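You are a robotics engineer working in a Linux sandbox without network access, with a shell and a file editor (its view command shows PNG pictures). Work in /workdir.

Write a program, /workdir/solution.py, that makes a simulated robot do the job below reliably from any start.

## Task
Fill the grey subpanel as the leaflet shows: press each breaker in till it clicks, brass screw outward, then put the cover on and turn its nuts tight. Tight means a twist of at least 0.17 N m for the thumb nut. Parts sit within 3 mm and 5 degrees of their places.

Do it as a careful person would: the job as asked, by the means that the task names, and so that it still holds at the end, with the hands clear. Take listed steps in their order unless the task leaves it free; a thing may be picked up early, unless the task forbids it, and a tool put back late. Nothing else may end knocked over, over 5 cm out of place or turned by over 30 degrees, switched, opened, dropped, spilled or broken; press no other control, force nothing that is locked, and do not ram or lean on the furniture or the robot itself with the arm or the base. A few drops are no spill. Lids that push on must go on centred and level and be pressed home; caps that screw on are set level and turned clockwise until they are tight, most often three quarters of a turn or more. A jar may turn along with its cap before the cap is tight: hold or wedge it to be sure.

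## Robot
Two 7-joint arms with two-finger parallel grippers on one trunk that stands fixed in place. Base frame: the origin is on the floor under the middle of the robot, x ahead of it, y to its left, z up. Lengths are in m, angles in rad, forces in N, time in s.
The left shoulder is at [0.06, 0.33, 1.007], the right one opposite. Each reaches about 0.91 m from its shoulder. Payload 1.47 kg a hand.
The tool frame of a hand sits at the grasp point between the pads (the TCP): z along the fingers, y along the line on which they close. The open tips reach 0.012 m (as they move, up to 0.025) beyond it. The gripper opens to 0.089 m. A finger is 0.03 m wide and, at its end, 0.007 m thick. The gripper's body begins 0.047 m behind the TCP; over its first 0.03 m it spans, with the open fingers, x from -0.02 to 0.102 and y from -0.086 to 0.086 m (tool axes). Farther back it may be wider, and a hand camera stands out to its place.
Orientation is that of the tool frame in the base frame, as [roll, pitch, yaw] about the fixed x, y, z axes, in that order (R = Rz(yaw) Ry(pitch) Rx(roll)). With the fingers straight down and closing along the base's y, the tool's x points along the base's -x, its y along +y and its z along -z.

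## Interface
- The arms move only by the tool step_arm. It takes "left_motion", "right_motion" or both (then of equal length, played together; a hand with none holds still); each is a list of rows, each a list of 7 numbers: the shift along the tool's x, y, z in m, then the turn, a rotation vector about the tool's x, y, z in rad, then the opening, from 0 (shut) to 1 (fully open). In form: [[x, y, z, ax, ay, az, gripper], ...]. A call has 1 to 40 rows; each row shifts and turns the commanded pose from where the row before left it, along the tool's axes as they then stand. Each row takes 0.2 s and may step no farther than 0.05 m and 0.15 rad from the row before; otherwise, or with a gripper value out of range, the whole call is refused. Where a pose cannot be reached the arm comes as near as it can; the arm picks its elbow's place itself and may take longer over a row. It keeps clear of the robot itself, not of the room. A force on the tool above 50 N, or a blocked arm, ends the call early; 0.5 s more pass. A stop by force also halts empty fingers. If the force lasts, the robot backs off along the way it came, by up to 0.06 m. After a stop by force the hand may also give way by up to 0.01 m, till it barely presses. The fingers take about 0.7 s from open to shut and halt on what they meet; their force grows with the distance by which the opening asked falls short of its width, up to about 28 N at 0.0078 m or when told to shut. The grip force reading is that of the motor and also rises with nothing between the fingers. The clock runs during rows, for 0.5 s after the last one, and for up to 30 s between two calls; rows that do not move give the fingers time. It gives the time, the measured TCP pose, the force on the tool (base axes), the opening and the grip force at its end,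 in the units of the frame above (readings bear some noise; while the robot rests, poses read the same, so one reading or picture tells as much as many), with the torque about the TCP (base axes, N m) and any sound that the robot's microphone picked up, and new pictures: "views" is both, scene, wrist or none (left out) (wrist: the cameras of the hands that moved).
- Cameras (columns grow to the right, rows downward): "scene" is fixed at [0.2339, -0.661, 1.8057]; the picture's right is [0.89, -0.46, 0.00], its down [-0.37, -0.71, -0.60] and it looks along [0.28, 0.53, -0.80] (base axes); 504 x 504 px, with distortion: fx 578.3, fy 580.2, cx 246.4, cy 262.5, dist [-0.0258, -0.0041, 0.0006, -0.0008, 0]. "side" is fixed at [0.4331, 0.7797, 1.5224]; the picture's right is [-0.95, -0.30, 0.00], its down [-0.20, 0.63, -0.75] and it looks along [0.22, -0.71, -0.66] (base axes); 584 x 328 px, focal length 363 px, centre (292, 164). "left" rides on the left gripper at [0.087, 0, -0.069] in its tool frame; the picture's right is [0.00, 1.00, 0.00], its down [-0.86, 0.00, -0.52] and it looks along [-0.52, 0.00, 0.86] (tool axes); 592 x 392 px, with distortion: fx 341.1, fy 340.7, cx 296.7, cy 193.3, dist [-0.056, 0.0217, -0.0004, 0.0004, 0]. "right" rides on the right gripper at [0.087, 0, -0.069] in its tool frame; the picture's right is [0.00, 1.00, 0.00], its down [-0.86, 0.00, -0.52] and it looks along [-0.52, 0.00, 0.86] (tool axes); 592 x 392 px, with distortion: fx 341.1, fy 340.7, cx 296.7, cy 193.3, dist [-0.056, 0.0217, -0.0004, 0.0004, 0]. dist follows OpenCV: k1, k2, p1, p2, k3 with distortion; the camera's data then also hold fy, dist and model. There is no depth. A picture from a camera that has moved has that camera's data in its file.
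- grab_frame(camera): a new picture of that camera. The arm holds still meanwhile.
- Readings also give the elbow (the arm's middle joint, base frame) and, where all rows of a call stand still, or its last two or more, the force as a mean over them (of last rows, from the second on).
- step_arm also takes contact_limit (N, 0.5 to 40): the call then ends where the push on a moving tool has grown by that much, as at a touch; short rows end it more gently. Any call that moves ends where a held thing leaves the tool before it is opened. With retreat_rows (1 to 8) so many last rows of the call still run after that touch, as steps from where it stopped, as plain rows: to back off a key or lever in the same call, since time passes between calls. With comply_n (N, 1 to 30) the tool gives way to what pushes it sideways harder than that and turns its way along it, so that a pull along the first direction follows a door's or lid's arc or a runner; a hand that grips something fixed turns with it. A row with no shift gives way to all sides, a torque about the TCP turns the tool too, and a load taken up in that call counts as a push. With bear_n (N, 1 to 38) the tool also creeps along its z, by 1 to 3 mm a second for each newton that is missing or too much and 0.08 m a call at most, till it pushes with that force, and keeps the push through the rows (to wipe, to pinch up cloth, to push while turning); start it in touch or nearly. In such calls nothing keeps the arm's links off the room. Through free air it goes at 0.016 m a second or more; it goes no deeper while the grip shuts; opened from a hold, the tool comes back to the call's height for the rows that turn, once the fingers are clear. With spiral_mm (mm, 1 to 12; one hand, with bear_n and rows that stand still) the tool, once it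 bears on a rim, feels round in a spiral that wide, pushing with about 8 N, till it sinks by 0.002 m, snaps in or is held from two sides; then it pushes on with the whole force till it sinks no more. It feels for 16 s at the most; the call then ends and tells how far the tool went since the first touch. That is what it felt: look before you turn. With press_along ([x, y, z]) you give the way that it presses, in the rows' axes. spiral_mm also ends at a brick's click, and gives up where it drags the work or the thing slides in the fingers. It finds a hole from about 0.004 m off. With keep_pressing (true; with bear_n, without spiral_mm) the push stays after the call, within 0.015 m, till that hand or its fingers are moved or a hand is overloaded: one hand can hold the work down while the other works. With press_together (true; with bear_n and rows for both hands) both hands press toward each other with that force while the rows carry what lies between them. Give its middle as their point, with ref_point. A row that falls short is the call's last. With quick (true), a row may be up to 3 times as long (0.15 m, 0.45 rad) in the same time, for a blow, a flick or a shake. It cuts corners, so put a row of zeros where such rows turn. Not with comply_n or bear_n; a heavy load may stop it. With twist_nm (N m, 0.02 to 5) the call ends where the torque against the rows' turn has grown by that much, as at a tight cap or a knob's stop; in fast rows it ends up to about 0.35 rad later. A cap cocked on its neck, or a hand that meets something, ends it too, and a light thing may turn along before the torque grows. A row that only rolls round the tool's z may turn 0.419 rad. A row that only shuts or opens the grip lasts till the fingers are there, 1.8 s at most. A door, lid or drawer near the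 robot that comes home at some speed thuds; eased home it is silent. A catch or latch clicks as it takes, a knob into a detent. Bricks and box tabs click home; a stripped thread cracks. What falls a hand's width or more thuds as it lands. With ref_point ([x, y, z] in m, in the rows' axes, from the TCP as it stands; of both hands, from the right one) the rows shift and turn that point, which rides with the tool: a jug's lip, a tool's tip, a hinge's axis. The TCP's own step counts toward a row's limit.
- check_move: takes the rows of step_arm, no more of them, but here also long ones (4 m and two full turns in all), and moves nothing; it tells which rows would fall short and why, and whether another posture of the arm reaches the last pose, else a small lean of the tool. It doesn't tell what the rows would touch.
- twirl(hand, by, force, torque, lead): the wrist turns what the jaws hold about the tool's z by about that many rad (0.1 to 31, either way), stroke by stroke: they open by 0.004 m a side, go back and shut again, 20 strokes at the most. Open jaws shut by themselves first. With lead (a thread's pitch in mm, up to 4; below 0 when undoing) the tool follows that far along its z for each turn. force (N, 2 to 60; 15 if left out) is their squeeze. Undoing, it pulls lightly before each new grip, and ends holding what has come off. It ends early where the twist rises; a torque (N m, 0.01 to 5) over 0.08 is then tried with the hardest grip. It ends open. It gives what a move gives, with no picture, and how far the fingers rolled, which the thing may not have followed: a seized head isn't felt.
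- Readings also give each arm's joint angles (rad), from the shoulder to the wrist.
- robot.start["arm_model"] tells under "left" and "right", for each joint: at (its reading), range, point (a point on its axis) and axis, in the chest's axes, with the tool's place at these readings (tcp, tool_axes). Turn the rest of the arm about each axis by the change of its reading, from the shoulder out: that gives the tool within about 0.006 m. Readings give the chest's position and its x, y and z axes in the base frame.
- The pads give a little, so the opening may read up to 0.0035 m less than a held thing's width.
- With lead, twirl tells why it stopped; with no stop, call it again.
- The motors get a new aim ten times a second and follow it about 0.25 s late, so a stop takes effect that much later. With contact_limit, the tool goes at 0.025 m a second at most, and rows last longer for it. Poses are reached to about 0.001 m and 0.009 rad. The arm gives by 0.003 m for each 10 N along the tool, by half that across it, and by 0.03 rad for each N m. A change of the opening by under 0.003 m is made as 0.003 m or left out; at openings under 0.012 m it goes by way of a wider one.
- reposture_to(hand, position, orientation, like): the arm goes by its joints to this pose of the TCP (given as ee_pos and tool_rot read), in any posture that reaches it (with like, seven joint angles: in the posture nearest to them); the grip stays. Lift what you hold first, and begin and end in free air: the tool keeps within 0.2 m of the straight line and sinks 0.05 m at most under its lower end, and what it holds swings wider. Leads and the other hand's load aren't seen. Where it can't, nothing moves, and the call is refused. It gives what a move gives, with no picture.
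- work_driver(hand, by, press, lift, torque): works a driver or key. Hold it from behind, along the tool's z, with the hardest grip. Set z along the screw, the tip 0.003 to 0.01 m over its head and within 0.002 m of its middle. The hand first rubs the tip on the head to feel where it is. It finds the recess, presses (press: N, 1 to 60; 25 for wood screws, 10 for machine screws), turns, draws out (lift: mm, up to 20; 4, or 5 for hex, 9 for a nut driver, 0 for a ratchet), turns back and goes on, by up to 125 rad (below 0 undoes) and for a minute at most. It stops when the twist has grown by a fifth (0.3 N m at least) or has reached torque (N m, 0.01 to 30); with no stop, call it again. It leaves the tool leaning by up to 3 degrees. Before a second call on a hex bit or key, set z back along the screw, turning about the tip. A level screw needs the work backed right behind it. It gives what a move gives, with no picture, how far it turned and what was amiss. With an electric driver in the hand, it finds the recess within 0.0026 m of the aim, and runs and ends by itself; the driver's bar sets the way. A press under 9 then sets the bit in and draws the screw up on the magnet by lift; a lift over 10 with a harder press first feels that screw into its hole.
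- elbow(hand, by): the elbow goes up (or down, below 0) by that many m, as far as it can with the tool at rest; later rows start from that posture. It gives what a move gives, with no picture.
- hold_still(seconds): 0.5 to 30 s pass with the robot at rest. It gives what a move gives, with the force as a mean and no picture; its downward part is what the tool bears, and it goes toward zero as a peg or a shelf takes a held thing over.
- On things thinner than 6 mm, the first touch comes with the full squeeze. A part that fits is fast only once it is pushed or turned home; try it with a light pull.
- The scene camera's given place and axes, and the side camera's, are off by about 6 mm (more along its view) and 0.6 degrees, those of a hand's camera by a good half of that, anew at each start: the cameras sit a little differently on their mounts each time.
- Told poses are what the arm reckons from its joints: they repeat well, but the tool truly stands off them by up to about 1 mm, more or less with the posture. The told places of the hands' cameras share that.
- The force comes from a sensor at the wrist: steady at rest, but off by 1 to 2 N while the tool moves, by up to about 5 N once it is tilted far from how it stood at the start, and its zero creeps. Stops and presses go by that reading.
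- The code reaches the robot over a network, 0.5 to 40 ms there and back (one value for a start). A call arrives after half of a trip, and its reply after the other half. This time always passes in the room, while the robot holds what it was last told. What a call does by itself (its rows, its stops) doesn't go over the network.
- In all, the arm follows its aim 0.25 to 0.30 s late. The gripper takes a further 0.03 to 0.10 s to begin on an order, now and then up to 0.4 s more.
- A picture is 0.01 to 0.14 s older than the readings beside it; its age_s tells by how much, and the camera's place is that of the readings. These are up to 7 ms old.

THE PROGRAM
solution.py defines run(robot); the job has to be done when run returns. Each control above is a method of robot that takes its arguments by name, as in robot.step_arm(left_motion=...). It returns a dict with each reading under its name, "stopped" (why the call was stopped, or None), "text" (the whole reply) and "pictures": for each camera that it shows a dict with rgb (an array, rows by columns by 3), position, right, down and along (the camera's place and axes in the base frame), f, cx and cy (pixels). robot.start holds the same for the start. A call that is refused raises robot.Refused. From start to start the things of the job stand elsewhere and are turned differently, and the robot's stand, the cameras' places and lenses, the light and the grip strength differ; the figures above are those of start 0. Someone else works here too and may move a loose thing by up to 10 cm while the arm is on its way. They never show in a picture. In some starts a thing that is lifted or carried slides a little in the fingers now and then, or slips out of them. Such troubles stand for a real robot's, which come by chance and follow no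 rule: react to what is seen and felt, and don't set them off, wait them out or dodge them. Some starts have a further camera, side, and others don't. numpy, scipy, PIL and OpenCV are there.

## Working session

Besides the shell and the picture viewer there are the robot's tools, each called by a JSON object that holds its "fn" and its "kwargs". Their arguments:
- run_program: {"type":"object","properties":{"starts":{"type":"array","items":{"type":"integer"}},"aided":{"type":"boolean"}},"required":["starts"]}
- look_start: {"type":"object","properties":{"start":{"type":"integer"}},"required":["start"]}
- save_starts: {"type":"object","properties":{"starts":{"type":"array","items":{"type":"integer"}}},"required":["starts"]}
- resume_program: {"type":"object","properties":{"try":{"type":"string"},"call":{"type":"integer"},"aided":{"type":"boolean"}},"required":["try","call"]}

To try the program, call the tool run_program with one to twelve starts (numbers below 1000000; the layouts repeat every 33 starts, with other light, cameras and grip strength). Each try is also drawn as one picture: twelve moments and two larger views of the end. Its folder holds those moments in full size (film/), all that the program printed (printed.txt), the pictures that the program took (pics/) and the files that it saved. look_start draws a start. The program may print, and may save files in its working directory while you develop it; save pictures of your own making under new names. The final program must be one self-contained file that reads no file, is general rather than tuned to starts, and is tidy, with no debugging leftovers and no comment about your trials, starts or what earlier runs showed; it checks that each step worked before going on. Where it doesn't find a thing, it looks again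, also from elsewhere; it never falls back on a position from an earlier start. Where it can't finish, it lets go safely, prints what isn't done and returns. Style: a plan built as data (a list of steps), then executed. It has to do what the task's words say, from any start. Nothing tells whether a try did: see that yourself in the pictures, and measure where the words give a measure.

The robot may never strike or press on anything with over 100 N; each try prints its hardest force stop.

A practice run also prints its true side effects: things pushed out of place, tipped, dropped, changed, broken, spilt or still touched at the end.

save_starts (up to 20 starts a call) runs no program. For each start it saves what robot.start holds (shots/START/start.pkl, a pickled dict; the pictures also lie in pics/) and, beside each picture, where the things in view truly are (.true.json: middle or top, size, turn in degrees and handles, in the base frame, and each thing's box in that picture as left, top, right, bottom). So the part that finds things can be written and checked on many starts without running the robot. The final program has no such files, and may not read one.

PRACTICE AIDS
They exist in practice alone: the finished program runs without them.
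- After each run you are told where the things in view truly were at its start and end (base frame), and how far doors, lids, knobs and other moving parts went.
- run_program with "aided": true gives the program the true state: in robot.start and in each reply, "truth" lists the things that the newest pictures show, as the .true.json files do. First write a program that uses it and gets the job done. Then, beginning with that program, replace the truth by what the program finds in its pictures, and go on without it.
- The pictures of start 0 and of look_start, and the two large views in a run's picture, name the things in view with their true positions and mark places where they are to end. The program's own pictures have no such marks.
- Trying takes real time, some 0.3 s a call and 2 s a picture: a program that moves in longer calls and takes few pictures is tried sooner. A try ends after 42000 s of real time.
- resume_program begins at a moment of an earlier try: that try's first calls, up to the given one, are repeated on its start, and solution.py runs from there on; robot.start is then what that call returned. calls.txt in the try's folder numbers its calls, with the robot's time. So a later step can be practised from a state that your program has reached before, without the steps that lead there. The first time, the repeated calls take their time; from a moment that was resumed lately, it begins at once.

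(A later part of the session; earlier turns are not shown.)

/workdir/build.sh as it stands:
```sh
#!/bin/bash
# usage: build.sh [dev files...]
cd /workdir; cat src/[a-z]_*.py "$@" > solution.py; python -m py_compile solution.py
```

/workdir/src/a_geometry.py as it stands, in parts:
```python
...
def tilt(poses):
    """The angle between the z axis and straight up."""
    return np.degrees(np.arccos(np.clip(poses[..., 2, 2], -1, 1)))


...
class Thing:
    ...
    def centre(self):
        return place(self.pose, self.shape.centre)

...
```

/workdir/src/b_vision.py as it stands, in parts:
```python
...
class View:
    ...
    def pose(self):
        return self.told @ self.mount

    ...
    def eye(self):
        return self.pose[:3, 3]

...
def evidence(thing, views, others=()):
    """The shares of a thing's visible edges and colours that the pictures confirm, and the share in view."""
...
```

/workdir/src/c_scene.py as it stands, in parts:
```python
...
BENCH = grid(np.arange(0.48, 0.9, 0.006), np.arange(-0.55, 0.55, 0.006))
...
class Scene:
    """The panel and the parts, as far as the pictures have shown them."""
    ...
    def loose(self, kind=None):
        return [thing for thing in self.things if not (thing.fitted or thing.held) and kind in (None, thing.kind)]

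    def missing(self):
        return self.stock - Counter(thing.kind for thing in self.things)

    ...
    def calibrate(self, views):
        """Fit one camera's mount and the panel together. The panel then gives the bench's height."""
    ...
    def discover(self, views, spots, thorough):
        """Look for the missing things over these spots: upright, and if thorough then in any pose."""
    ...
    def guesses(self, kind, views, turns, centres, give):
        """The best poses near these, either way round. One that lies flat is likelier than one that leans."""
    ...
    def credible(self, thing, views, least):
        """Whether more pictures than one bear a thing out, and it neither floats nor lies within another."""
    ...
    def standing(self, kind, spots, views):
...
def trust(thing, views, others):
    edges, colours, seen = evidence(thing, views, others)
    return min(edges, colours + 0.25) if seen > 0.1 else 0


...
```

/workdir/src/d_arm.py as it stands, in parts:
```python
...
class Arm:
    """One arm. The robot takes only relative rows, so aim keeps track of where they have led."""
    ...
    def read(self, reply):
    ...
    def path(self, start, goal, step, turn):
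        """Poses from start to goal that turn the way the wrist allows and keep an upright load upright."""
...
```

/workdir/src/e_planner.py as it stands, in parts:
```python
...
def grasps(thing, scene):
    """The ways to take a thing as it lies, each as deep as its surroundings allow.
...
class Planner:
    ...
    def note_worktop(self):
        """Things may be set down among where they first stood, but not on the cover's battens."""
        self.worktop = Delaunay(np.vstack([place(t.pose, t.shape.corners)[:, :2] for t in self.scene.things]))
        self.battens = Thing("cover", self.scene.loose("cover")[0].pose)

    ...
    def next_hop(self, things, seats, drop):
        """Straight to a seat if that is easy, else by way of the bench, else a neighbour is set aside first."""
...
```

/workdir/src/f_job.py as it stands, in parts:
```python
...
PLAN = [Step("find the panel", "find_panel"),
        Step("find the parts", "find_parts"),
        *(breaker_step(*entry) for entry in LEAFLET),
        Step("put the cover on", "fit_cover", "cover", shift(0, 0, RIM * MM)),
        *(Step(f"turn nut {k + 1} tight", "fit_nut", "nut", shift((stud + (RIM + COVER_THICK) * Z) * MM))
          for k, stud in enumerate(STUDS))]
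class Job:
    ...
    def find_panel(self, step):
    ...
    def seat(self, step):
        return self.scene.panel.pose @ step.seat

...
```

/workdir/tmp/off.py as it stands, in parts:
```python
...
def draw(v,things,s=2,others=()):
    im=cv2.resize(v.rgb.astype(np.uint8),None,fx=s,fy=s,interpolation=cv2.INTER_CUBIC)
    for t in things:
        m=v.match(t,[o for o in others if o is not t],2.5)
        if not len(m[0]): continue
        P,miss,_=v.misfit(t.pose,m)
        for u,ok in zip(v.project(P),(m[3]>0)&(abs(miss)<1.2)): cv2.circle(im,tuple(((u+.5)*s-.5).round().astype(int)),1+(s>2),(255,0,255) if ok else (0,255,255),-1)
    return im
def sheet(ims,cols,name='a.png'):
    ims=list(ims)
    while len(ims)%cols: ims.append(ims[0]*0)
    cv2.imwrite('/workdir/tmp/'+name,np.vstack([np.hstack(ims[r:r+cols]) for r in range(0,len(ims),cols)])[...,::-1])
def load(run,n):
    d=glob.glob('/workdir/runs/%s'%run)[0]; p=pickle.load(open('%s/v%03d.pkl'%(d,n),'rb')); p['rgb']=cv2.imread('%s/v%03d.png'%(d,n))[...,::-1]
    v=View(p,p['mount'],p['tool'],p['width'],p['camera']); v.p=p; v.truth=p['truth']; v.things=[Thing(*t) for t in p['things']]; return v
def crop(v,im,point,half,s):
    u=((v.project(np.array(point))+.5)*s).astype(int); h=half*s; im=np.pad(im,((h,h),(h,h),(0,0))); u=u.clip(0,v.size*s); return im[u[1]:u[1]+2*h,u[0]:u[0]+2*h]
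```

```bash
cd /workdir && cat dev/log.py dev/restore.py; echo ------; cat tmp/p1.py; echo -----; cat tmp/p3.py; echo -----; cat tmp/off.py; cat tmp/lg.sh; ls runs; df -h . | tail -1
```

```text
# ======== development logging (not part of the program)
import pickle, sys, os, time, traceback
np.set_printoptions(precision=1, suppress=True, linewidth=200)
U = np.array([1000, 1000, 1000, 57.3, 57.3, 57.3])
D = dict(clock=0, n=0, truth=None, t0=time.time(), calls=0, job=None)
def L(*a): print('%5.0f c%d' % (D['clock'], D['calls']), *a)
def wrap(cls, name):
    def deco(f):
        old = getattr(cls, name); setattr(cls, name, lambda self, *a, **k: f(old, self, *a, **k))
    return deco
class Spy:
    def __init__(s, r): s.r = r; s.start = r.start; s.Refused = r.Refused
    def __getattr__(s, n):
        def call(**k):
            D['calls'] += 1; prev = D.get('prev', s.start)
            try: o = getattr(s.r, n)(**k)
            except s.r.Refused as e: L('   REFUSED', n, str(e)[:200]); raise
            D['clock'] = o.get('clock', D['clock']); D['truth'] = o.get('truth', D['truth']); D['last'] = o
            if n == 'check_move' and 'short' in o['text'] and any('short' in q for q in o): L('   check', o['text'][:170])
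            if n == 'reposture_to': L('   REPOSTURE', o.get('stopped'), k['hand'], np.degrees(prev[k['hand'] + '_joint angles']).round(), '>', np.degrees(o[k['hand'] + '_joint angles']).round())
            if 'clock' in o and n != 'check_move': D['prev'] = o
            if o.get('heard') or (o.get('stopped') and not k.get('contact_limit') and not k.get('twist_nm')) or 'left the' in str(o.get('stopped')): L('   !', o.get('heard') or '', str(o.get('stopped') or '')[:110])
            return o
        return call
def vs_truth(t):
    c = [u for u in D['truth'] or [] if t.kind in u['name']]
    if not c: return ''
    u = min(c, key=lambda u: norm(u['centre'] - t.centre)); return 'truth%s tilt %s' % ((u['centre'] - t.centre) * 1000, u['tilt'])
@wrap(Arm, 'look')
def _(old, a):
    before = a.pose; v = old(a); D['n'] += 1; D.setdefault('drift', []).append(norm((a.pose - before)[:3, 3]) * 1000); p = dict(D['last']['pictures'][a.name]); cv2.imwrite('v%03d.png' % D['n'], np.asarray(p.pop('rgb'))[..., ::-1])
    p.update(tool=a.pose, width=a.width, truth=D['last'].get('truth'), mount=a.mount.copy(), camera=a.name, datums=a.scene.datums, level=a.scene.level, hold=a.hold, calls=D['calls'], things=[(t.kind, t.pose, t.fitted, t.held) for t in a.scene.things])
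    pickle.dump(p, open('v%03d.pkl' % D['n'], 'wb')); return v
@wrap(Job, 'carry_out')
def _(old, j, step):
    L('STEP', step.words, 'real %.0f' % (time.time() - D['t0'])); D['step'] = step
    pickle.dump(dict(index=PLAN.index(step), things=[(t.kind, t.pose, t.fitted) for t in j.scene.things], datums=j.scene.datums, level=j.scene.level, mounts=[a.mount for a in j.arms], worktop=j.planner.worktop, battens=j.planner.battens and j.planner.battens.pose, middles=[a.middle for a in j.arms]), open('state%d.pkl' % D['calls'], 'wb'))
    return old(j, step)
@wrap(Job, 'recover')
def _(old, j):
    L(' RECOVER', j.attempt, 'v%d' % D['n']); old(j); L(' recovered; missing', dict(j.scene.missing()))
@wrap(Scene, 'calibrate')
def _(old, s, views):
    try: old(s, views)
    finally: L(' calib', offset(np.eye(4), s.panel.pose) * U, offset(np.eye(4), views[0].mount) * U, '%.2f' % evidence(s.panel, views)[0])
@wrap(Scene, 'credible')
def _(old, s, t, views, least):
    r = old(s, t, views, least)
    if r and D['step'].kind: L('  v%d found' % D['n'], t.kind, t.centre * 1000, 'tilt %.0f trust %.2f/%.1f' % (tilt(t.pose), trust(t, views, s.things), least), vs_truth(t), 'real %.0f' % (time.time() - D['t0']))
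    return r
@wrap(Arm, 'centre_on_pads')
def _(old, a, v): old(a, v); L(' middle %.2f' % (a.middle[1, 3] * 1000))
@wrap(Scene, 'sight_cover')
def _(old, s, v):
    old(s, v); c = [t for t in s.things if t.kind == 'cover'][0]; L('  cover at', offset(np.eye(4), inv(s.panel.pose) @ c.pose) * U, 'e%.2f' % evidence(c, [v], s.others(c))[0])
@wrap(Scene, 'follow_held')
def _(old, s, t, v):
    p = t.pose; old(s, t, v); d = offset(p, t.pose, t.shape.centre) * U
    L('  v%d' % D['n'], 'SLID' if norm(d) > 2.5 else 'held', t.kind, d, 'e%.2f c%.2f s%.2f' % evidence(t, [v], s.others(t)), 'tilt %.1f' % tilt(t.pose), vs_truth(t))
@wrap(Job, 'caught')
def _(old, j, a):
    D['F'] = []; r = old(j, a); L('  caught', r, D.pop('F')); return r
@wrap(Job, 'feel_for')
def _(old, j, *a): r = old(j, *a); L('  felt', r[0].name, '%.1f' % (r[1] * 1000)); return r
@wrap(Arm, 'twist')
def _(old, a, p): r = old(a, p); L('   twist %.3f' % r, 'F', a.force, 'g', D['last'][a.name + '_grasp_force'], 'turn %.0f' % a.winding(a.pose)[1]); return r
@wrap(Scene, 'forget')
def _(old, s, t): L('  forget', t.kind, t.centre * 1000, vs_truth(t)); old(s, t)
@wrap(Scene, 'follow')
def _(old, s, t, views, give=FLAT):
    p = t.pose; r = old(s, t, views, give); name = {id(FLAT): 'flat', id(FREE): 'free', id(LEVEL): 'level'}.get(id(give), 'other')
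    x = ''
    if D['step'].kind and norm(t.pose[:3, 3] - (s.panel.pose @ D['step'].seat)[:3, 3]) < .015: x = 'seat%s' % (offset(np.eye(4), inv(s.panel.pose @ D['step'].seat) @ t.pose) * U)
    L('  v%d follow' % D['n'], name, t.kind, 'ok' if r else 'FAILED', offset(p, t.pose, t.shape.centre) * U, 'e%.2f c%.2f s%.2f' % evidence(t, views, s.others(t)), x, vs_truth(t)); return r
@wrap(Scene, 'sight_panel')
def _(old, s, v):
    old(s, v); L('  v%d panel' % D['n'], offset(s.datums[v.camera], s.panel.pose) * U, 'e%.2f' % evidence(s.panel, [v], s.things)[0])
@wrap(Job, 'pick')
def _(old, j, h):
    T = h.thing.pose @ h.grasp['hold']; G = h.goal @ h.grasp['hold']
    L(' HOP', h.thing.kind, h.thing.centre * 1000, 'tilt %.0f' % tilt(h.thing.pose), h.arm.name, 'final' if h.final else 'stage %s tilt %.0f' % (h.goal[:2, 3] * 1000, tilt(h.goal)), 'c%.1f w%.0f/%.0f lean %.0f>%.0f wind %.0f>%.0f slack %.0f>%.0f' % (h.cost, h.grasp['width'] * 1e3, h.grasp['opening'] * 1e3, 180 - tilt(T), 180 - tilt(G), h.arm.winding(T)[1], h.arm.winding(G)[1], h.arm.slack(T) * 1e3, h.arm.slack(G) * 1e3))
    old(j, h)
@wrap(Arm, 'touch')
def _(old, a, goal, *k):
    r = old(a, goal, *k); x = ''
    if a.load and D['step'].kind: x = 'seat%s' % (offset(np.eye(4), inv(a.scene.panel.pose @ D['step'].seat) @ a.load.pose) * U)
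    L('  touch', 'HIT' if r else 'free', (a.pose - goal)[:3, 3] * 1000, 'F', a.force, x, 'q', a.joints.round().astype(int)); return r
@wrap(Job, 'let_go')
def _(old, j, a):
    L('  let go seat', offset(np.eye(4), inv(a.scene.panel.pose @ D['step'].seat) @ a.load.pose) * U, 'F', a.force); return old(j, a)
@wrap(Arm, 'read')
def _(old, a, o):
    if 'snap' in str(o.get('heard')): L('  snap after F', a.force, 'now', np.array(o[a.name + '_wrist_force']))
    if 'torque grew' in str(o.get('stopped')): L('   twist stop', o['stopped'][:20])
    old(a, o)
    if 'F' in D: D['F'].append(round(float(a.force @ a.pose[:3, 1]), 1))
def run(robot):
    sys.stdout = open('log.txt', 'w', buffering=1)
    try:
        job = Job(Spy(robot)); D['job'] = job; plan = globals().get('prepare', lambda j: PLAN)(job)
        undone = list(itertools.dropwhile(job.carry_out, plan)); job.finish()
        L('END', [s.words for s in undone][:1], len(undone), 'drift', np.percentile(D['drift'], [50, 90, 100]), 'real %.0f' % (time.time() - D['t0']))
    except Exception:
        traceback.print_exc(file=sys.stdout); undone = ['crash']
    sys.stdout = sys.__stdout__; print('undone', len(undone))
def restore(j, run, state, view=None):
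    d = '/workdir/runs/%s/' % run; p = pickle.load(open(d + 'state%d.pkl' % state, 'rb')); s = j.scene
    things = p['things'] if view is None else pickle.load(open(d + 'v%03d.pkl' % view, 'rb'))['things']
    s.things = [Thing(*t[:3]) for t in things]; s.panel = s.things[0]; s.datums = p['datums']; s.level = p['level']
    for a, m in zip(j.arms, p['mounts']): a.mount[:] = m
    for a, m in zip(j.arms, p.get('middles', [np.eye(4)] * 2)): a.middle = m; a.pose = a.aim = a.pose @ m
    j.planner.worktop = p['worktop']; j.planner.battens = Thing('cover', p['battens'])
    D['calls'] = state; D['n'] = 500
    return p['index']
------
import sys,pickle,time
sys.path.insert(0,'/workdir'); from solution import *
np.set_printoptions(precision=2,suppress=True,linewidth=170)
class R:
    start=pickle.load(open('/workdir/shots/0/start.pkl','rb')); Refused=RuntimeError
    def check_move(s,**k): return {}
for s in map(int,sys.argv[1:]):
    J=Job(R()); S=J.scene; S.things=[Thing(*t) for t in pickle.load(open(f'/workdir/tmp/things{s}.pkl','rb'))]; S.panel=S.things[0]; S.panel.fitted=True; J.planner.note_worktop(); out=[]
    for st in PLAN[2:]:
        for i in range(5):
            t0=time.time(); turns=range(0,360,15) if st.kind=='nut' else [0]
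            h=J.planner.next_hop(S.loose(st.kind),[J.seat(st)@spin(Z,a) for a in turns],FITS[st.kind].drop); T=h.thing.pose@h.grasp['hold']; G=h.goal@h.grasp['hold']
            out.append('%s %s %s c%.1f w%.0f/%.0f lean%.0f wind%.0f>%.0f slack%.0f>%.0f %.0fs'%(h.thing.kind,h.arm.name[0],'F' if h.final else 'stage%s'%h.goal[:2,3],h.cost,h.grasp['width']*1e3,h.grasp['opening']*1e3,180-tilt(T),h.arm.winding(T)[1],h.arm.winding(G)[1],h.arm.slack(T)*1e3,h.arm.slack(G)*1e3,time.time()-t0))
            h.thing.pose=h.goal
            if h.final: h.thing.fitted=True; break
        if st.kind in POLES:
            a,hold=J.planner.pressing(h.thing,[h.arm]+[a for a in J.arms if a is not h.arm]); G=h.goal@hold; out[-1]+=' press %s x%.0f lean%.0f wind%.0f'%(a.name[0],place(hold,[-.015,0,.025])[0]*1e3,180-tilt(G),a.winding(G)[1])
        if st.kind=='nut':
            a,hold,sw=J.planner.strokes(h.thing,J.seat(st)); out[-1]+=' strokes %s lean%.0f %.0f..%.0f'%(a.name[0],180-tilt(hold),sw[0],sw[-1])
    print(s,len(out),'hops'); print('\n'.join(out if len(sys.argv)==2 else [o for o in out if 'stage' in o]))
-----
import sys,pickle,time
sys.path.insert(0,'/workdir'); from solution import *
np.set_printoptions(precision=2,suppress=True,linewidth=170)
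class R:
    start=pickle.load(open('/workdir/shots/0/start.pkl','rb')); Refused=RuntimeError
    def check_move(s,**k): return {}
J=Job(R()); S=J.scene
p=pickle.load(open('/workdir/runs/020_start201/v045.pkl','rb'))
S.things=[Thing(*t) for t in p['things']]; S.panel=S.things[0]; S.level=p['level']; J.planner.note_worktop()
t=[t for t in S.loose() if tilt(t.pose)>30][0]; print(t.kind,t.pose)
w=grasps(t,J.planner.terrain()); print(len(w))
-----
import sys,pickle,glob,time
exec(open('/workdir/src/a_geometry.py').read()+open('/workdir/src/b_vision.py').read()+open('/workdir/src/c_scene.py').read())
np.set_printoptions(precision=2,suppress=True,linewidth=170)
def mk(f,mount,w=FULLY_OPEN):
    p=pickle.load(open(f,'rb')); v=View(p,mount,p['tool'],p.get('width',w),f.split('/')[-1][0]); v.truth=p.get('truth'); return v
def draw(v,things,s=2,others=()):
    im=cv2.resize(v.rgb.astype(np.uint8),None,fx=s,fy=s,interpolation=cv2.INTER_CUBIC)
    for t in things:
        m=v.match(t,[o for o in others if o is not t],2.5)
        if not len(m[0]): continue
        P,miss,_=v.misfit(t.pose,m)
        for u,ok in zip(v.project(P),(m[3]>0)&(abs(miss)<1.2)): cv2.circle(im,tuple(((u+.5)*s-.5).round().astype(int)),1+(s>2),(255,0,255) if ok else (0,255,255),-1)
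    return im
def sheet(ims,cols,name='a.png'):
    ims=list(ims)
    while len(ims)%cols: ims.append(ims[0]*0)
    cv2.imwrite('/workdir/tmp/'+name,np.vstack([np.hstack(ims[r:r+cols]) for r in range(0,len(ims),cols)])[...,::-1])
def load(run,n):
    d=glob.glob('/workdir/runs/%s'%run)[0]; p=pickle.load(open('%s/v%03d.pkl'%(d,n),'rb')); p['rgb']=cv2.imread('%s/v%03d.png'%(d,n))[...,::-1]
    v=View(p,p['mount'],p['tool'],p['width'],p['camera']); v.p=p; v.truth=p['truth']; v.things=[Thing(*t) for t in p['things']]; return v
def crop(v,im,point,half,s):
    u=((v.project(np.array(point))+.5)*s).astype(int); h=half*s; im=np.pad(im,((h,h),(h,h),(0,0))); u=u.clip(0,v.size*s); return im[u[1]:u[1]+2*h,u[0]:u[0]+2*h]
#!/bin/bash
# brief log
grep -vE "follow (flat|free|level) [a-z]+ ok|  v[0-9]+ (panel|held)|touch free|touch HIT|let go|   twist|  felt|snap|cover at" "$1" | cut -c1-${2:-190}
003_start1
004_start0
005_start0
006_start0
007_start0
008_start0
009_start0
010_start0
011_start0
012_start0
013_start0
014_start132
014_start33
014_start66
014_start99
015_start101
015_start102
015_start103
015_start104
015_start105
015_start106
015_start107
015_start108
016_start101
016_start102
016_start103
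016_start104
017_start105
017_start106
017_start107
017_start108
018_start200
018_start201
018_start202
018_start203
018_start204
018_start205
018_start206
018_start207
018_start208
018_start209
019_start200
019_start206
020_start200
020_start201
020_start202
020_start203
021_start200
/dev/vda        252G  3.2G   79G   4% /
```

```bash
cd /workdir && ./build.sh && sed -i 's|^for s in map|Arm.get_ready=lambda a:None\nfor s in map|; s|J.planner.pressing(h.thing,\[h.arm\]+\[a for a in J.arms if a is not h.arm\])|J.planner.pressing(h.thing,J.handy(h.thing.centre))|' tmp/p1.py && time python tmp/p1.py 200
```

```text
200 22 hops
main l F c1.3 w50/59 lean25 wind-7>28 slack288>143 1s press l x-2 lean24 wind4
double l F c2.5 w50/59 lean25 wind157>29 slack83>50 1s press l x-6 lean30 wind30
double l stage[0.56 0.16] c6.3 w50/59 lean25 wind28>-86 slack275>211 3s
double r F c1.9 w50/59 lean30 wind52>-23 slack110>109 1s press r x-6 lean30 wind-23
red r stage[ 0.57 -0.14] c5.7 w25/34 lean25 wind-2>87 slack276>196 6s
red l F c1.9 w25/34 lean25 wind-49>26 slack112>73 3s press l x-6 lean27 wind26
red r stage[ 0.67 -0.23] c5.8 w25/34 lean25 wind4>-94 slack68>105 4s
red r F c1.8 w25/34 lean20 wind104>-24 slack88>57 2s press r x-6 lean30 wind-26
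red r F c0.7 w25/34 lean25 wind13>-33 slack74>120 1s press r x-2 lean24 wind3
red r F c2.9 w25/34 lean35 wind-11>-37 slack312>130 1s press l x-2 lean24 wind-4
blue r stage[ 0.57 -0.16] c6.2 w25/34 lean25 wind-9>83 slack174>212 5s
blue l F c2.3 w25/34 lean30 wind-56>25 slack99>99 3s press l x-6 lean30 wind25
blue r F c0.6 w25/34 lean25 wind2>-26 slack130>157 2s press r x-2 lean24 wind-2
blue r F c2.6 w25/34 lean35 wind11>-32 slack311>157 1s press r x-2 lean24 wind5
blue r F c2.6 w25/34 lean35 wind-32>-25 slack338>192 1s press r x-2 lean24 wind0
white r F c4.3 w25/34 lean15 wind-152>-25 slack27>24 1s press r x-6 lean30 wind-28
white r F c2.6 w25/34 lean35 wind10>-30 slack338>170 1s press r x-2 lean24 wind-5
cover l F c3.3 w12/32 lean25 wind-97>-70 slack11>25 0s
nut r F c0.6 w22/36 lean25 wind1>14 slack209>234 4s strokes r lean10 120..-80
nut l F c0.6 w22/36 lean25 wind-6>9 slack242>221 3s strokes l lean10 76..-124
nut r F c0.6 w22/36 lean25 wind10>12 slack270>52 2s strokes r lean37 73..-42
nut l F c0.6 w22/36 lean25 wind3>14 slack265>40 1s strokes l lean37 34..-71
real	0m48.998s
user	0m47.585s
sys	0m1.560s
```

```bash
cd /workdir && (time python tmp/p1.py 201 202 203 204 205 206 207 208 209 > tmp/p1.out 2>&1 &) ; cat > tmp/p3.py <<'E'
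import sys,pickle,time
sys.path.insert(0,'/workdir'); from solution import *
np.set_printoptions(precision=2,suppress=True,linewidth=170)
class R:
    start=pickle.load(open('/workdir/shots/0/start.pkl','rb')); Refused=RuntimeError
    def check_move(s,**k): return {}
Arm.get_ready=lambda a:None
J=Job(R()); S=J.scene
p=pickle.load(open('/workdir/runs/020_start201/v045.pkl','rb'))
S.things=[Thing(*t) for t in p['things']]; S.panel=S.things[0]; S.level=p['level']; J.planner.note_worktop()
t=[t for t in S.loose() if tilt(t.pose)>30][0]; print(t.kind,t.pose)
t0=time.time();w=grasps(t,S); print(len(w),np.sort(w['cost'])[:10],time.time()-t0)
h=J.planner.next_hop([t],[J.seat(PLAN[4])],0.027); print(h.cost,h.arm.name,h.final,h.grasp['width'],tilt(h.goal),tilt(t.pose@h.grasp['hold']),time.time()-t0)
E
python tmp/p3.py
cat > tmp/d1.py <<'E'
exec(open('/workdir/tmp/off.py').read())
run=sys.argv[1]
mounts={'left':np.eye(4),'right':np.eye(4)}
V=[load(run,n) for n in range(1,19)]
for v in V: v.mount=mounts[v.camera]
S=Scene(Counter(main=1,double=2,red=4,blue=4,white=2,cover=1,nut=4))
t0=time.time();S.find_panel(V[:4]); S.calibrate(V[2:9]); S.calibrate(V[11:18]); print('panel',time.time()-t0)
S.discover(V[:4]+V[9:13],BENCH,False); print(run,S.missing(),time.time()-t0)
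T={u['name']:u for v in V for u in v.truth or []}
for t in S.things[1:]:
    c=[u for u in T.values() if t.kind in u['name']]; u=min(c,key=lambda u:norm(u['centre']-t.centre)); print(t.kind,((u['centre']-t.centre)*1000).round(1),end='; ')
print()
E
for r in 020_start200 020_start201 020_start202 020_start203; do python tmp/d1.py $r; done; cat tmp/p1.out
```

```text
double [[ 0.5  -0.6   0.63  0.62]
 [ 0.79  0.01 -0.62  0.07]
 [ 0.37  0.8   0.47  0.82]
 [ 0.    0.    0.    1.  ]]
222 [6.18 6.18 6.19 6.19 6.2  6.21 6.21 6.22 6.22 6.23] 0.3695082664489746
17.896288676303577 right False 0.076 0.0 151.37999320909438 7.359192609786987
panel 33.022743940353394
020_start200 Counter() 132.74714756011963
main [0.5 0.6 0.2]; double [ 16.9 203.9   0.4]; double [1. 1. 0.]; red [0.3 0.1 0.1]; red [ -1.4 -52.    0.3]; red [-223.    38.     0.6]; red [-208.8  185.2    0.7]; blue [-154.1 -222.5    0.6]; blue [-120.2 -124.2    0.7]; blue [ 0.7 -0.4  0.1]; blue [  29.7 -120.     0. ]; white [-121.9   39.4    0.3]; white [ 0.3 -0.1 -0.1]; cover [0.6 0.8 0.6]; nut [ -33.3 -100.7   -0.2]; nut [-22.9 -48.7  -0.3]; nut [-14.9  55.3   0.5]; nut [-150.4 -330.6  -16. ]; 
panel 35.75972819328308
020_start201 Counter() 136.96983933448792
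main [-0.8 -0.6  0.4]; double [  2.8 198.5   0.3]; double [-0.2 -1.   0.7]; red [ 1.  -0.6 -1.4]; red [-82.7  63.3  -0.7]; red [ 55.4 -58.3  -1.2]; red [-209.1  118.1   -0.8]; blue [ -94.6 -162.8   -0.8]; blue [-117.7 -221.2   -1.1]; blue [ 0.6  0.2 -1.1]; blue [  50.7 -109.9   -0.7]; white [-169.8   54.5   -0.6]; white [ 0.4 -0.4 -1. ]; cover [-0.6 -0.4  0.3]; nut [-11.8 -64.1  -0.4]; nut [-28.5 146.5  -0.5]; nut [ 0.5 80.7 -1.1]; nut [-0.3  0.  -0.4]; 
panel 32.63132572174072
020_start202 Counter() 117.1011574268341
main [ 1.1  0.  -0.6]; double [-11.4 185.4  -0.5]; double [ 0.6 -0.2 -1. ]; red [-168.9   45.6    1.2]; red [-145.8  159.5    1. ]; red [-35.7 -52.4   0.5]; red [ 0.4 -0.8  0.2]; blue [-106.  -186.6    0.5]; blue [-210.6 -181.3    0.8]; blue [ -9.3 -90.7   0.7]; blue [ 0.7 -0.4  0.9]; white [-126.7  -13.6    0.6]; white [ 1.  -0.1  1.1]; cover [ 0.8 -0.2 -0.1]; nut [  1.7 121.2  -1. ]; nut [ -4.4 -70.4  -0.9]; nut [-14.6  51.4  -0.1]; nut [-128.3 -317.7  -17.7]; 
panel 33.81797909736633
020_start203 Counter() 149.89579820632935
main [-0.   1.8 -0.6]; double [ 0.4  0.9 -0.4]; double [ 37.2 150.2  -0.9]; red [-166.4   59.8   -1.9]; red [-149.6  163.8   -1.5]; red [ 0.2 -0.6 -1.8]; red [ 31.6 -52.9  -2.2]; blue [-138.7 -216.9   -2. ]; blue [-252.2 -245.7   -1.4]; blue [ -32.9 -129.3   -2.4]; blue [ 0.7 -1.3 -1.7]; white [-116.7   -0.2   -2. ]; white [ 0.6 -1.5 -2.6]; cover [0.  1.6 0.2]; nut [-18.3  95.8  -2.6]; nut [ -6.  -53.1  -1.9]; nut [ 7.9 46.3 -1.6]; nut [-0.   0.3 -2.2]; 
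```

```bash
cd /workdir && sed -i "s|^T={u\['name'\]:u for v in V for u in v.truth or \[\]}|T=dict(enumerate(u for v in V for u in v.truth or []))|" tmp/d1.py; python tmp/d1.py 020_start200; cat tmp/p1.out; python - <<'E'
exec(open('/workdir/tmp/off.py').read())
v=load('020_start200',4)
for u in v.truth: print(u['name'],u['centre'])
E
```

```text
panel 35.00723195075989
020_start200 Counter() 123.86359977722168
main [0.5 0.6 0.2]; double [0.9 0.9 0.4]; double [1. 1. 0.]; red [0.3 0.1 0.1]; red [0.6 0.  0.3]; red [-0.  -0.   0.6]; red [0.2 0.2 0.7]; blue [-0.1  0.5  0.6]; blue [0.8 0.8 0.7]; blue [ 0.7 -0.4  0.1]; blue [ 0.7 -0.   0. ]; white [0.1 0.4 0.3]; white [ 0.3 -0.1 -0.1]; cover [0.6 0.8 0.6]; nut [ 0.7  0.3 -0.2]; nut [11.1 52.3 -0.3]; nut [-14.9  55.3   0.5]; nut [-116.4 -229.6  -16. ]; 
201 23 hops
double l stage[0.58 0.16] c6.8 w50/59 lean25 wind0>-61 slack296>243 3s
red r stage[0.57 0.14] c6.3 w25/34 lean25 wind-22>31 slack263>127 8s
red r stage[ 0.71 -0.33] c5.6 w25/34 lean25 wind6>-94 slack185>78 8s
blue r stage[0.57 0.15] c6.4 w25/34 lean25 wind-7>52 slack323>98 8s
white r stage[ 0.7  -0.38] c5.7 w25/34 lean25 wind44>-100 slack129>69 8s
202 24 hops
double l stage[0.59 0.2 ] c6.0 w50/59 lean25 wind7>-103 slack289>165 6s
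double l stage[0.57 0.15] c6.6 w50/59 lean25 wind-24>-103 slack310>168 3s
red r stage[0.58 0.14] c6.2 w25/34 lean25 wind1>49 slack159>105 8s
red r stage[ 0.65 -0.26] c6.4 w25/34 lean20 wind-11>150 slack299>45 8s
blue r stage[0.56 0.15] c6.4 w25/34 lean25 wind9>40 slack285>124 9s
white r stage[ 0.73 -0.36] c5.6 w25/34 lean25 wind9>-101 slack164>46 5s
203 23 hops
double l stage[0.6  0.33] c6.0 w50/59 lean25 wind14>-99 slack283>178 6s
double l stage[0.56 0.13] c5.9 w50/59 lean25 wind20>-74 slack300>228 4s
red r stage[0.57 0.13] c6.1 w25/34 lean25 wind-10>35 slack291>132 7s
red r stage[ 0.56 -0.21] c5.7 w25/34 lean25 wind-24>-100 slack301>203 8s
blue r stage[0.55 0.15] c6.3 w25/34 lean25 wind-3>58 slack188>102 7s
204 23 hops
double l stage[0.57 0.19] c6.0 w50/59 lean25 wind-21>-100 slack292>188 9s
double l stage[0.58 0.17] c6.8 w50/59 lean25 wind6>-71 slack296>224 3s
red r stage[ 0.62 -0.22] c5.7 w25/34 lean25 wind-19>-105 slack275>136 8s
blue r stage[0.58 0.12] c5.9 w25/34 lean25 wind-14>47 slack127>115 7s
white r stage[ 0.7  -0.35] c5.6 w25/34 lean25 wind-33>102 slack169>75 6s
205 24 hops
double l stage[0.58 0.21] c6.0 w50/59 lean25 wind0>-100 slack292>181 5s
double l stage[0.56 0.13] c6.2 w50/59 lean25 wind-10>-85 slack301>205 3s
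red r stage[0.56 0.13] c6.1 w25/34 lean25 wind8>46 slack178>125 7s
red r stage[ 0.68 -0.38] c5.7 w25/34 lean25 wind24>-98 slack116>98 6s
blue r stage[0.58 0.13] c6.0 w25/34 lean25 wind-12>44 slack159>115 6s
white r stage[ 0.73 -0.38] c5.6 w25/34 lean25 wind9>-98 slack130>44 5s
206 22 hops
red r stage[ 0.65 -0.27] c6.4 w25/34 lean25 wind-13>-101 slack244>116 7s
red r stage[ 0.6  -0.22] c5.7 w25/34 lean25 wind5>104 slack250>157 5s
blue r stage[0.59 0.17] c6.7 w25/34 lean30 wind-13>68 slack174>58 8s
white r stage[ 0.73 -0.35] c5.6 w25/34 lean25 wind-7>95 slack158>52 6s
207 24 hops
double l stage[0.58 0.18] c6.0 w50/59 lean25 wind25>97 slack280>178 7s
double l stage[0.57 0.15] c6.6 w50/59 lean25 wind-6>-96 slack301>183 3s
red r stage[0.55 0.16] c6.4 w25/34 lean30 wind-16>64 slack317>100 7s
red r stage[ 0.57 -0.2 ] c5.7 w25/34 lean25 wind-18>-104 slack288>183 7s
blue r stage[0.58 0.15] c6.3 w25/34 lean25 wind1>49 slack169>97 9s
white r stage[ 0.71 -0.33] c5.6 w25/34 lean25 wind9>-100 slack156>60 5s
208 23 hops
double l stage[0.57 0.18] c6.0 w50/59 lean25 wind-9>101 slack287>183 8s
double l stage[0.56 0.13] c6.1 w50/59 lean25 wind-23>-75 slack317>226 2s
red r stage[ 0.7 -0.3] c5.6 w25/34 lean25 wind4>105 slack190>68 5s
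blue r stage[0.56 0.09] c5.7 w25/34 lean25 wind-28>88 slack125>84 5s
white r stage[ 0.71 -0.38] c5.6 w25/34 lean25 wind-14>-91 slack187>81 6s
209 22 hops
red r stage[ 0.55 -0.15] c5.9 w25/34 lean25 wind-16>85 slack256>227 8s
red r stage[ 0.65 -0.26] c5.7 w25/34 lean25 wind-18>-106 slack205>106 6s
blue r stage[0.56 0.12] c5.9 w25/34 lean25 wind-7>60 slack311>112 7s
white r stage[ 0.7  -0.33] c5.6 w25/34 lean25 wind3>-103 slack191>73 6s
main breaker [0.595, 0.274, 0.776]
red breaker [0.818, -0.293, 0.775]
red breaker [0.804, -0.44, 0.775]
blue breaker [0.746, -0.205, 0.775]
white breaker [0.694, -0.413, 0.775]
blue breaker [0.713, -0.303, 0.775]
blue breaker [0.563, -0.308, 0.775]
blue breaker [0.592, -0.428, 0.775]
red breaker [0.597, -0.203, 0.775]
double breaker [0.578, 0.166, 0.776]
white breaker [0.572, -0.374, 0.775]
red breaker [0.595, -0.255, 0.775]
double breaker [0.594, 0.369, 0.776]
panel cover [0.77, 0.302, 0.767]
thumb nut [0.566, 0.09, 0.747]
thumb nut [0.532, -0.011, 0.747]
```

```bash
cd /workdir && cat > tmp/d2.py <<'E'
exec(open('/workdir/tmp/off.py').read())
run=sys.argv[1]
V=[load(run,n) for n in range(1,19)]
import glob
st=pickle.load(open(sorted(glob.glob('/workdir/runs/%s/state*.pkl'%run),key=lambda f:int(f.split('state')[-1][:-4]))[2],'rb'))
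for v in V: v.mount=st['mounts'][v.camera=='right']
S=Scene(Counter(main=1,double=2,red=4,blue=4,white=2,cover=1,nut=4))
S.things=[Thing(*t) for t in st['things'] if t[0]!='nut']; S.panel=S.things[0]; S.level=st['level']
print([t[1][:3,3] for t in st['things'] if t[0]=='nut'])
W=V[:4]+V[9:13]
G=sorted(S.guesses('nut',W,*S.standing('nut',BENCH,W)),key=lambda g:-g[0])
for sc,g,l in G: print('%.0f'%sc,g.centre*1000,'tilt %.0f'%tilt(g.pose),S.credible(g,W,l),np.array(evidence(g,W,S.things)),np.array([trust(g,[v],S.things) for v in W]))
ims=[crop(v,draw(v,[g],4,S.things),g.centre,30,4) for _,g,_ in G[:7] for v in sorted(W,key=lambda v:-evidence(g,[v],S.things)[2])[:4]]
sheet(ims,4)
E
python tmp/d2.py 020_start200
```

```text
Traceback (most recent call last):
  File "/workdir/tmp/d2.py", line 5, in <module>
    st=pickle.load(open(sorted(glob.glob('/workdir/runs/%s/state*.pkl'%run),key=lambda f:int(f.split('state')[-1][:-4]))[2],'rb'))
                        ~~~~~~~~~~~~~~~~~~~~~~~~~~~~~~~~~~~~~~~~~~~~~~~~~~~~~~~~~~~~~~~~~~~~~~~~~~~~~~~~~~~~~~~~~~~~~~~~^^^
IndexError: list index out of range
```

```bash
cd /workdir && ls runs/020_start200/ | grep -v '^v' | head -40; sed -i "s/\[2\],'rb'))/[-1],'rb'))/" tmp/d2.py; head -20 runs/020_start200/log.txt; ls runs/020_start202/state*
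```

```text
calls.txt
film
film.png
log.txt
pics
printed.txt
solution.py
state0.pkl
state37.pkl
    0 c0 STEP find the panel real 0
   35 c18  calib [ 714.2  -20.6  740.    -0.3    0.  -180. ] [ 1.3  2.1  2.5  0.1 -0.3  0.2] 0.89
   68 c37  calib [715.  -20.7 738.7   0.1   0.2 179.8] [-3.4 -1.3 -0.8 -0.   0.3  0.1] 0.89
   68 c37 STEP find the parts real 100
   68 c37 STEP press the main breaker into slot 1 of the near row real 163
   68 c38    check left hand would fall short: row 6, 7, 8, 9, 10, 11 (row 6: the arm would meet the other arm; short by 0.015 m and 0.122 rad; no clear posture reaches the last pose from h
   68 c39    check left hand would fall short: row 6, 7, 8, 9, 10, 11 (row 6: the arm would meet the other arm; short by 0.016 m and 0.122 rad; no clear posture reaches the last pose from h
   68 c40    check left hand would fall short: row 6, 7, 8, 9, 10, 11 (row 6: the arm would meet the other arm; short by 0.015 m and 0.122 rad; no clear posture reaches the last pose from h
   68 c41  HOP main [594.5 273.4 775.8] tilt 0 left stage [576. 260.] tilt 0 c4.9 w50/59 lean 25>25 wind -7>-111 slack 288>173
  106 c44   v19 follow flat main ok [ 0.1  0.1 -0.4 -0.  -0.   0.1] e0.89 c0.90 s0.38  truth[0.3 0.5 0.6] tilt 0
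  109 c45   touch free [ 0.3  0.2 -0.6] F [-0.2  0.1 -0.2] 
  116 c49   v20 follow hand main ok [-0.4 -0.2  0.3  0.4 -0.1  0. ] e0.91 c0.66 s0.29  truth[0.4 0.3 0.1] tilt 0
  121 c50   touch HIT [0.6 0.7 3.8] F [-0.2 -0.2 -2.1] seat[-178.3  357.4  -12.5    0.1   -0.4   72.7]
  121 c50   let go seat [-178.3  357.4  -12.5    0.1   -0.4   72.7] F [-0.2 -0.2 -2.1]
  124 c53   v21 follow flat main ok [ 0.7  0.6  0.7  0.  -0.   0.2] e0.82 c0.80 s0.38  truth[0.3 0.4 0.6] tilt 0
  124 c54    check right hand would fall short: row 5 (row 5: the arm would meet the other arm; short by 0.015 m and 0.0 rad; another posture of the arm reaches the last pose)
  124 c55    check right hand would fall short: row 5 (row 5: the arm would meet the other arm; short by 0.013 m and 0.0 rad; another posture of the arm reaches the last pose)
  124 c56    check right hand would fall short: row 5 (row 5: the arm would meet the other arm; short by 0.018 m and 0.0 rad; another posture of the arm reaches the last pose)
  124 c57  HOP main [576.7 260.6 775.4] tilt 0 left final c2.5 w50/59 lean 35>35 wind 97>38 slack 207>27
  130 c59   v22 follow flat main ok [0.1 0.6 0.1 0.  0.  0.1] e0.93 c0.83 s0.31  truth[ 0.2 -0.3  0.5] tilt 0
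runs/020_start202/state0.pkl
runs/020_start202/state1036.pkl
runs/020_start202/state1119.pkl
runs/020_start202/state1237.pkl
runs/020_start202/state138.pkl
runs/020_start202/state196.pkl
runs/020_start202/state356.pkl
runs/020_start202/state37.pkl
runs/020_start202/state440.pkl
runs/020_start202/state487.pkl
runs/020_start202/state516.pkl
runs/020_start202/state599.pkl
runs/020_start202/state642.pkl
runs/020_start202/state676.pkl
runs/020_start202/state711.pkl
runs/020_start202/state770.pkl
runs/020_start202/state78.pkl
runs/020_start202/state807.pkl
runs/020_start202/state838.pkl
```

```bash
cd /workdir && cat > tmp/d2.py <<'E'
exec(open('/workdir/tmp/off.py').read())
run=sys.argv[1]
V=[load(run,n) for n in range(1,19)]
import glob
st=pickle.load(open(sorted(glob.glob('/workdir/runs/%s/state*.pkl'%run),key=lambda f:int(f.split('state')[-1][:-4]))[2],'rb'))
for v in V: v.mount=st['mounts'][v.camera=='right']
S=Scene(Counter(main=1,double=2,red=4,blue=4,white=2,cover=1,nut=4))
S.things=[Thing(*t[:3]) for t in st['things'] if t[0]!='nut' and t[0]!='main']+[Thing(*t) for t in load(run,19).p['things'] if t[0]=='main']; S.panel=S.things[0]; S.level=st['level']
print([t[1][:3,3] for t in st['things'] if t[0]=='nut'])
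W=V[:4]+V[9:13]
G=sorted(S.guesses('nut',W,*S.standing('nut',BENCH,W)),key=lambda g:-g[0])
for sc,g,l in G: print('%.0f'%sc,g.centre*1000,'tilt %.0f'%tilt(g.pose),S.credible(g,W,l),np.array(evidence(g,W,S.things)),np.array([trust(g,[v],S.things) for v in W]))
ims=[crop(v,draw(v,[g],4,S.things),g.centre,25,4) for _,g,_ in G[:7] for v in sorted(W,key=lambda v:-evidence(g,[v],S.things)[2])[:4]]
sheet(ims,8)
E
python tmp/d2.py 020_start202
```

```text
[array([ 0.55, -0.12,  0.74]), array([0.56, 0.07, 0.74]), array([ 0.57, -0.05,  0.74]), array([0.55, 0.  , 0.74])]
137 [ 552.29 -118.23  748.  ] tilt 0 True [0.84 0.86 1.14] [0.   0.   0.92 0.89 0.89 0.   0.85 0.66]
125 [558.37  73.39 747.93] tilt 0 True [0.93 0.8  0.97] [0.88 0.   0.98 0.88 0.   0.   0.   0.7 ]
99 [568.61 -48.39 747.03] tilt 0 True [0.9  0.75 0.9 ] [0.   0.   0.   0.92 0.97 0.   0.87 0.69]
98 [568.62 -48.4  747.06] tilt 0 True [0.9  0.74 0.9 ] [0.   0.   0.   0.92 0.97 0.   0.91 0.7 ]
80 [682.24 320.73 764.7 ] tilt 180 False [0.59 0.73 1.53] [0.65 0.66 0.53 0.49 0.   0.   0.   0.  ]
77 [683.35 336.92 764.08] tilt 180 False [0.58 0.78 1.11] [0.58 0.68 0.51 0.   0.   0.   0.   0.  ]
73 [681.71 268.08 764.57] tilt 180 False [0.54 0.78 1.54] [0.62 0.55 0.49 0.48 0.   0.   0.   0.  ]
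67 [682.41 303.87 764.34] tilt 180 False [0.52 0.75 1.48] [0.55 0.47 0.52 0.54 0.   0.   0.   0.  ]
60 [683.33 336.74 764.19] tilt 180 False [0.59 0.69 1.12] [0.56 0.64 0.51 0.   0.   0.   0.   0.  ]
55 [682.63 265.26 763.73] tilt 180 False [0.49 0.73 1.36] [0.54 0.49 0.48 0.46 0.   0.   0.   0.  ]
50 [554.12   2.58 747.62] tilt 0 True [0.9  0.67 0.45] [0.   0.   0.   0.92 0.   0.   0.   0.65]
33 [680.67 275.37 764.37] tilt 0 False [0.52 0.7  0.88] [0.58 0.49 0.36 0.64 0.   0.   0.   0.  ]
21 [681.68 288.93 764.31] tilt 0 False [0.49 0.64 0.89] [0.62 0.36 0.46 0.51 0.   0.   0.   0.  ]
-4 [584.17 520.52 747.4 ] tilt 0 False [0.57 0.3  0.23] [0.55 0.   0.   0.   0.   0.   0.   0.  ]
```

```bash
cd /workdir && ls runs/018_start200 | head -8; cat > tmp/d3.py <<'E'
exec(open('/workdir/tmp/off.py').read())
for run in sys.argv[1:]:
    V=[load(run,n) for n in range(1,19)]; z=load(run,19); 
    m={'left':V[9-1].p['mount'],'right':z.p['mount']}
    mounts={'left':np.eye(4),'right':np.eye(4)}
    for v in V: v.mount=mounts[v.camera]
    S=Scene(Counter(main=1,double=2,red=4,blue=4,white=2,cover=1,nut=4))
    S.things=[t for t in z.things if t.kind!='nut']; S.panel=S.things[0]; S.things=[S.panel]+S.things[1:]; S.datums={'left':S.panel.pose}
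    S.calibrate(V[2:9]); S.calibrate(V[11:18])
    W=V[:4]+V[9:13]
    G=sorted(S.guesses('nut',W,*S.standing('nut',BENCH,W)),key=lambda g:-g[0])
    print(run,'real',[round(trust(g,W,S.things),2) for _,g,_ in G if g.centre[2]<.755 and g.centre[0]<.6 and abs(g.centre[1])<.2],'false',sorted([round(trust(g,W,S.things),2) for _,g,_ in G if not(g.centre[2]<.755 and g.centre[0]<.6 and abs(g.centre[1])<.2)])[::-1][:4],flush=True)
E
(python tmp/d3.py 020_start200 020_start201 020_start202 020_start203 018_start204 > tmp/o1 2>&1 & python tmp/d3.py 018_start205 018_start206 018_start207 018_start208 018_start209 > tmp/o2 2>&1; wait); cat tmp/o1 tmp/o2 | sed 's/np.float64//g'
```

```text
calls.txt
film
film.png
l0.pkl
l1.pkl
l2.pkl
l3.pkl
l4.pkl
020_start200 real [(0.87), (0.89), (0.94), (0.92), (0.91), (0.89), (0.89)] false [(0.62), (0.6), (0.58), (0.58)]
020_start201 real [(0.89), (0.87), (0.82), (0.83), (0.85), (0.83), (0.76), (0.73)] false [(0.61), (0.56), (0.56), (0.55)]
020_start202 real [(0.85), (0.92), (0.91), (0.91)] false [(0.59), (0.58), (0.58), (0.55)]
020_start203 real [(0.79), (0.73), (0.79), (0.76), (0.75), (0.76)] false [(0.56), (0.54), (0.54), (0.52)]
Traceback (most recent call last):
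  File "/workdir/tmp/d3.py", line 3, in <module>
    V=[load(run,n) for n in range(1,19)]; z=load(run,19);
       ~~~~^^^^^^^
  File "<string>", line 19, in load
FileNotFoundError: [Errno 2] No such file or directory: '/workdir/runs/018_start204/v001.pkl'
Traceback (most recent call last):
  File "/workdir/tmp/d3.py", line 3, in <module>
    V=[load(run,n) for n in range(1,19)]; z=load(run,19);
       ~~~~^^^^^^^
  File "<string>", line 19, in load
FileNotFoundError: [Errno 2] No such file or directory: '/workdir/runs/018_start205/v001.pkl'
```

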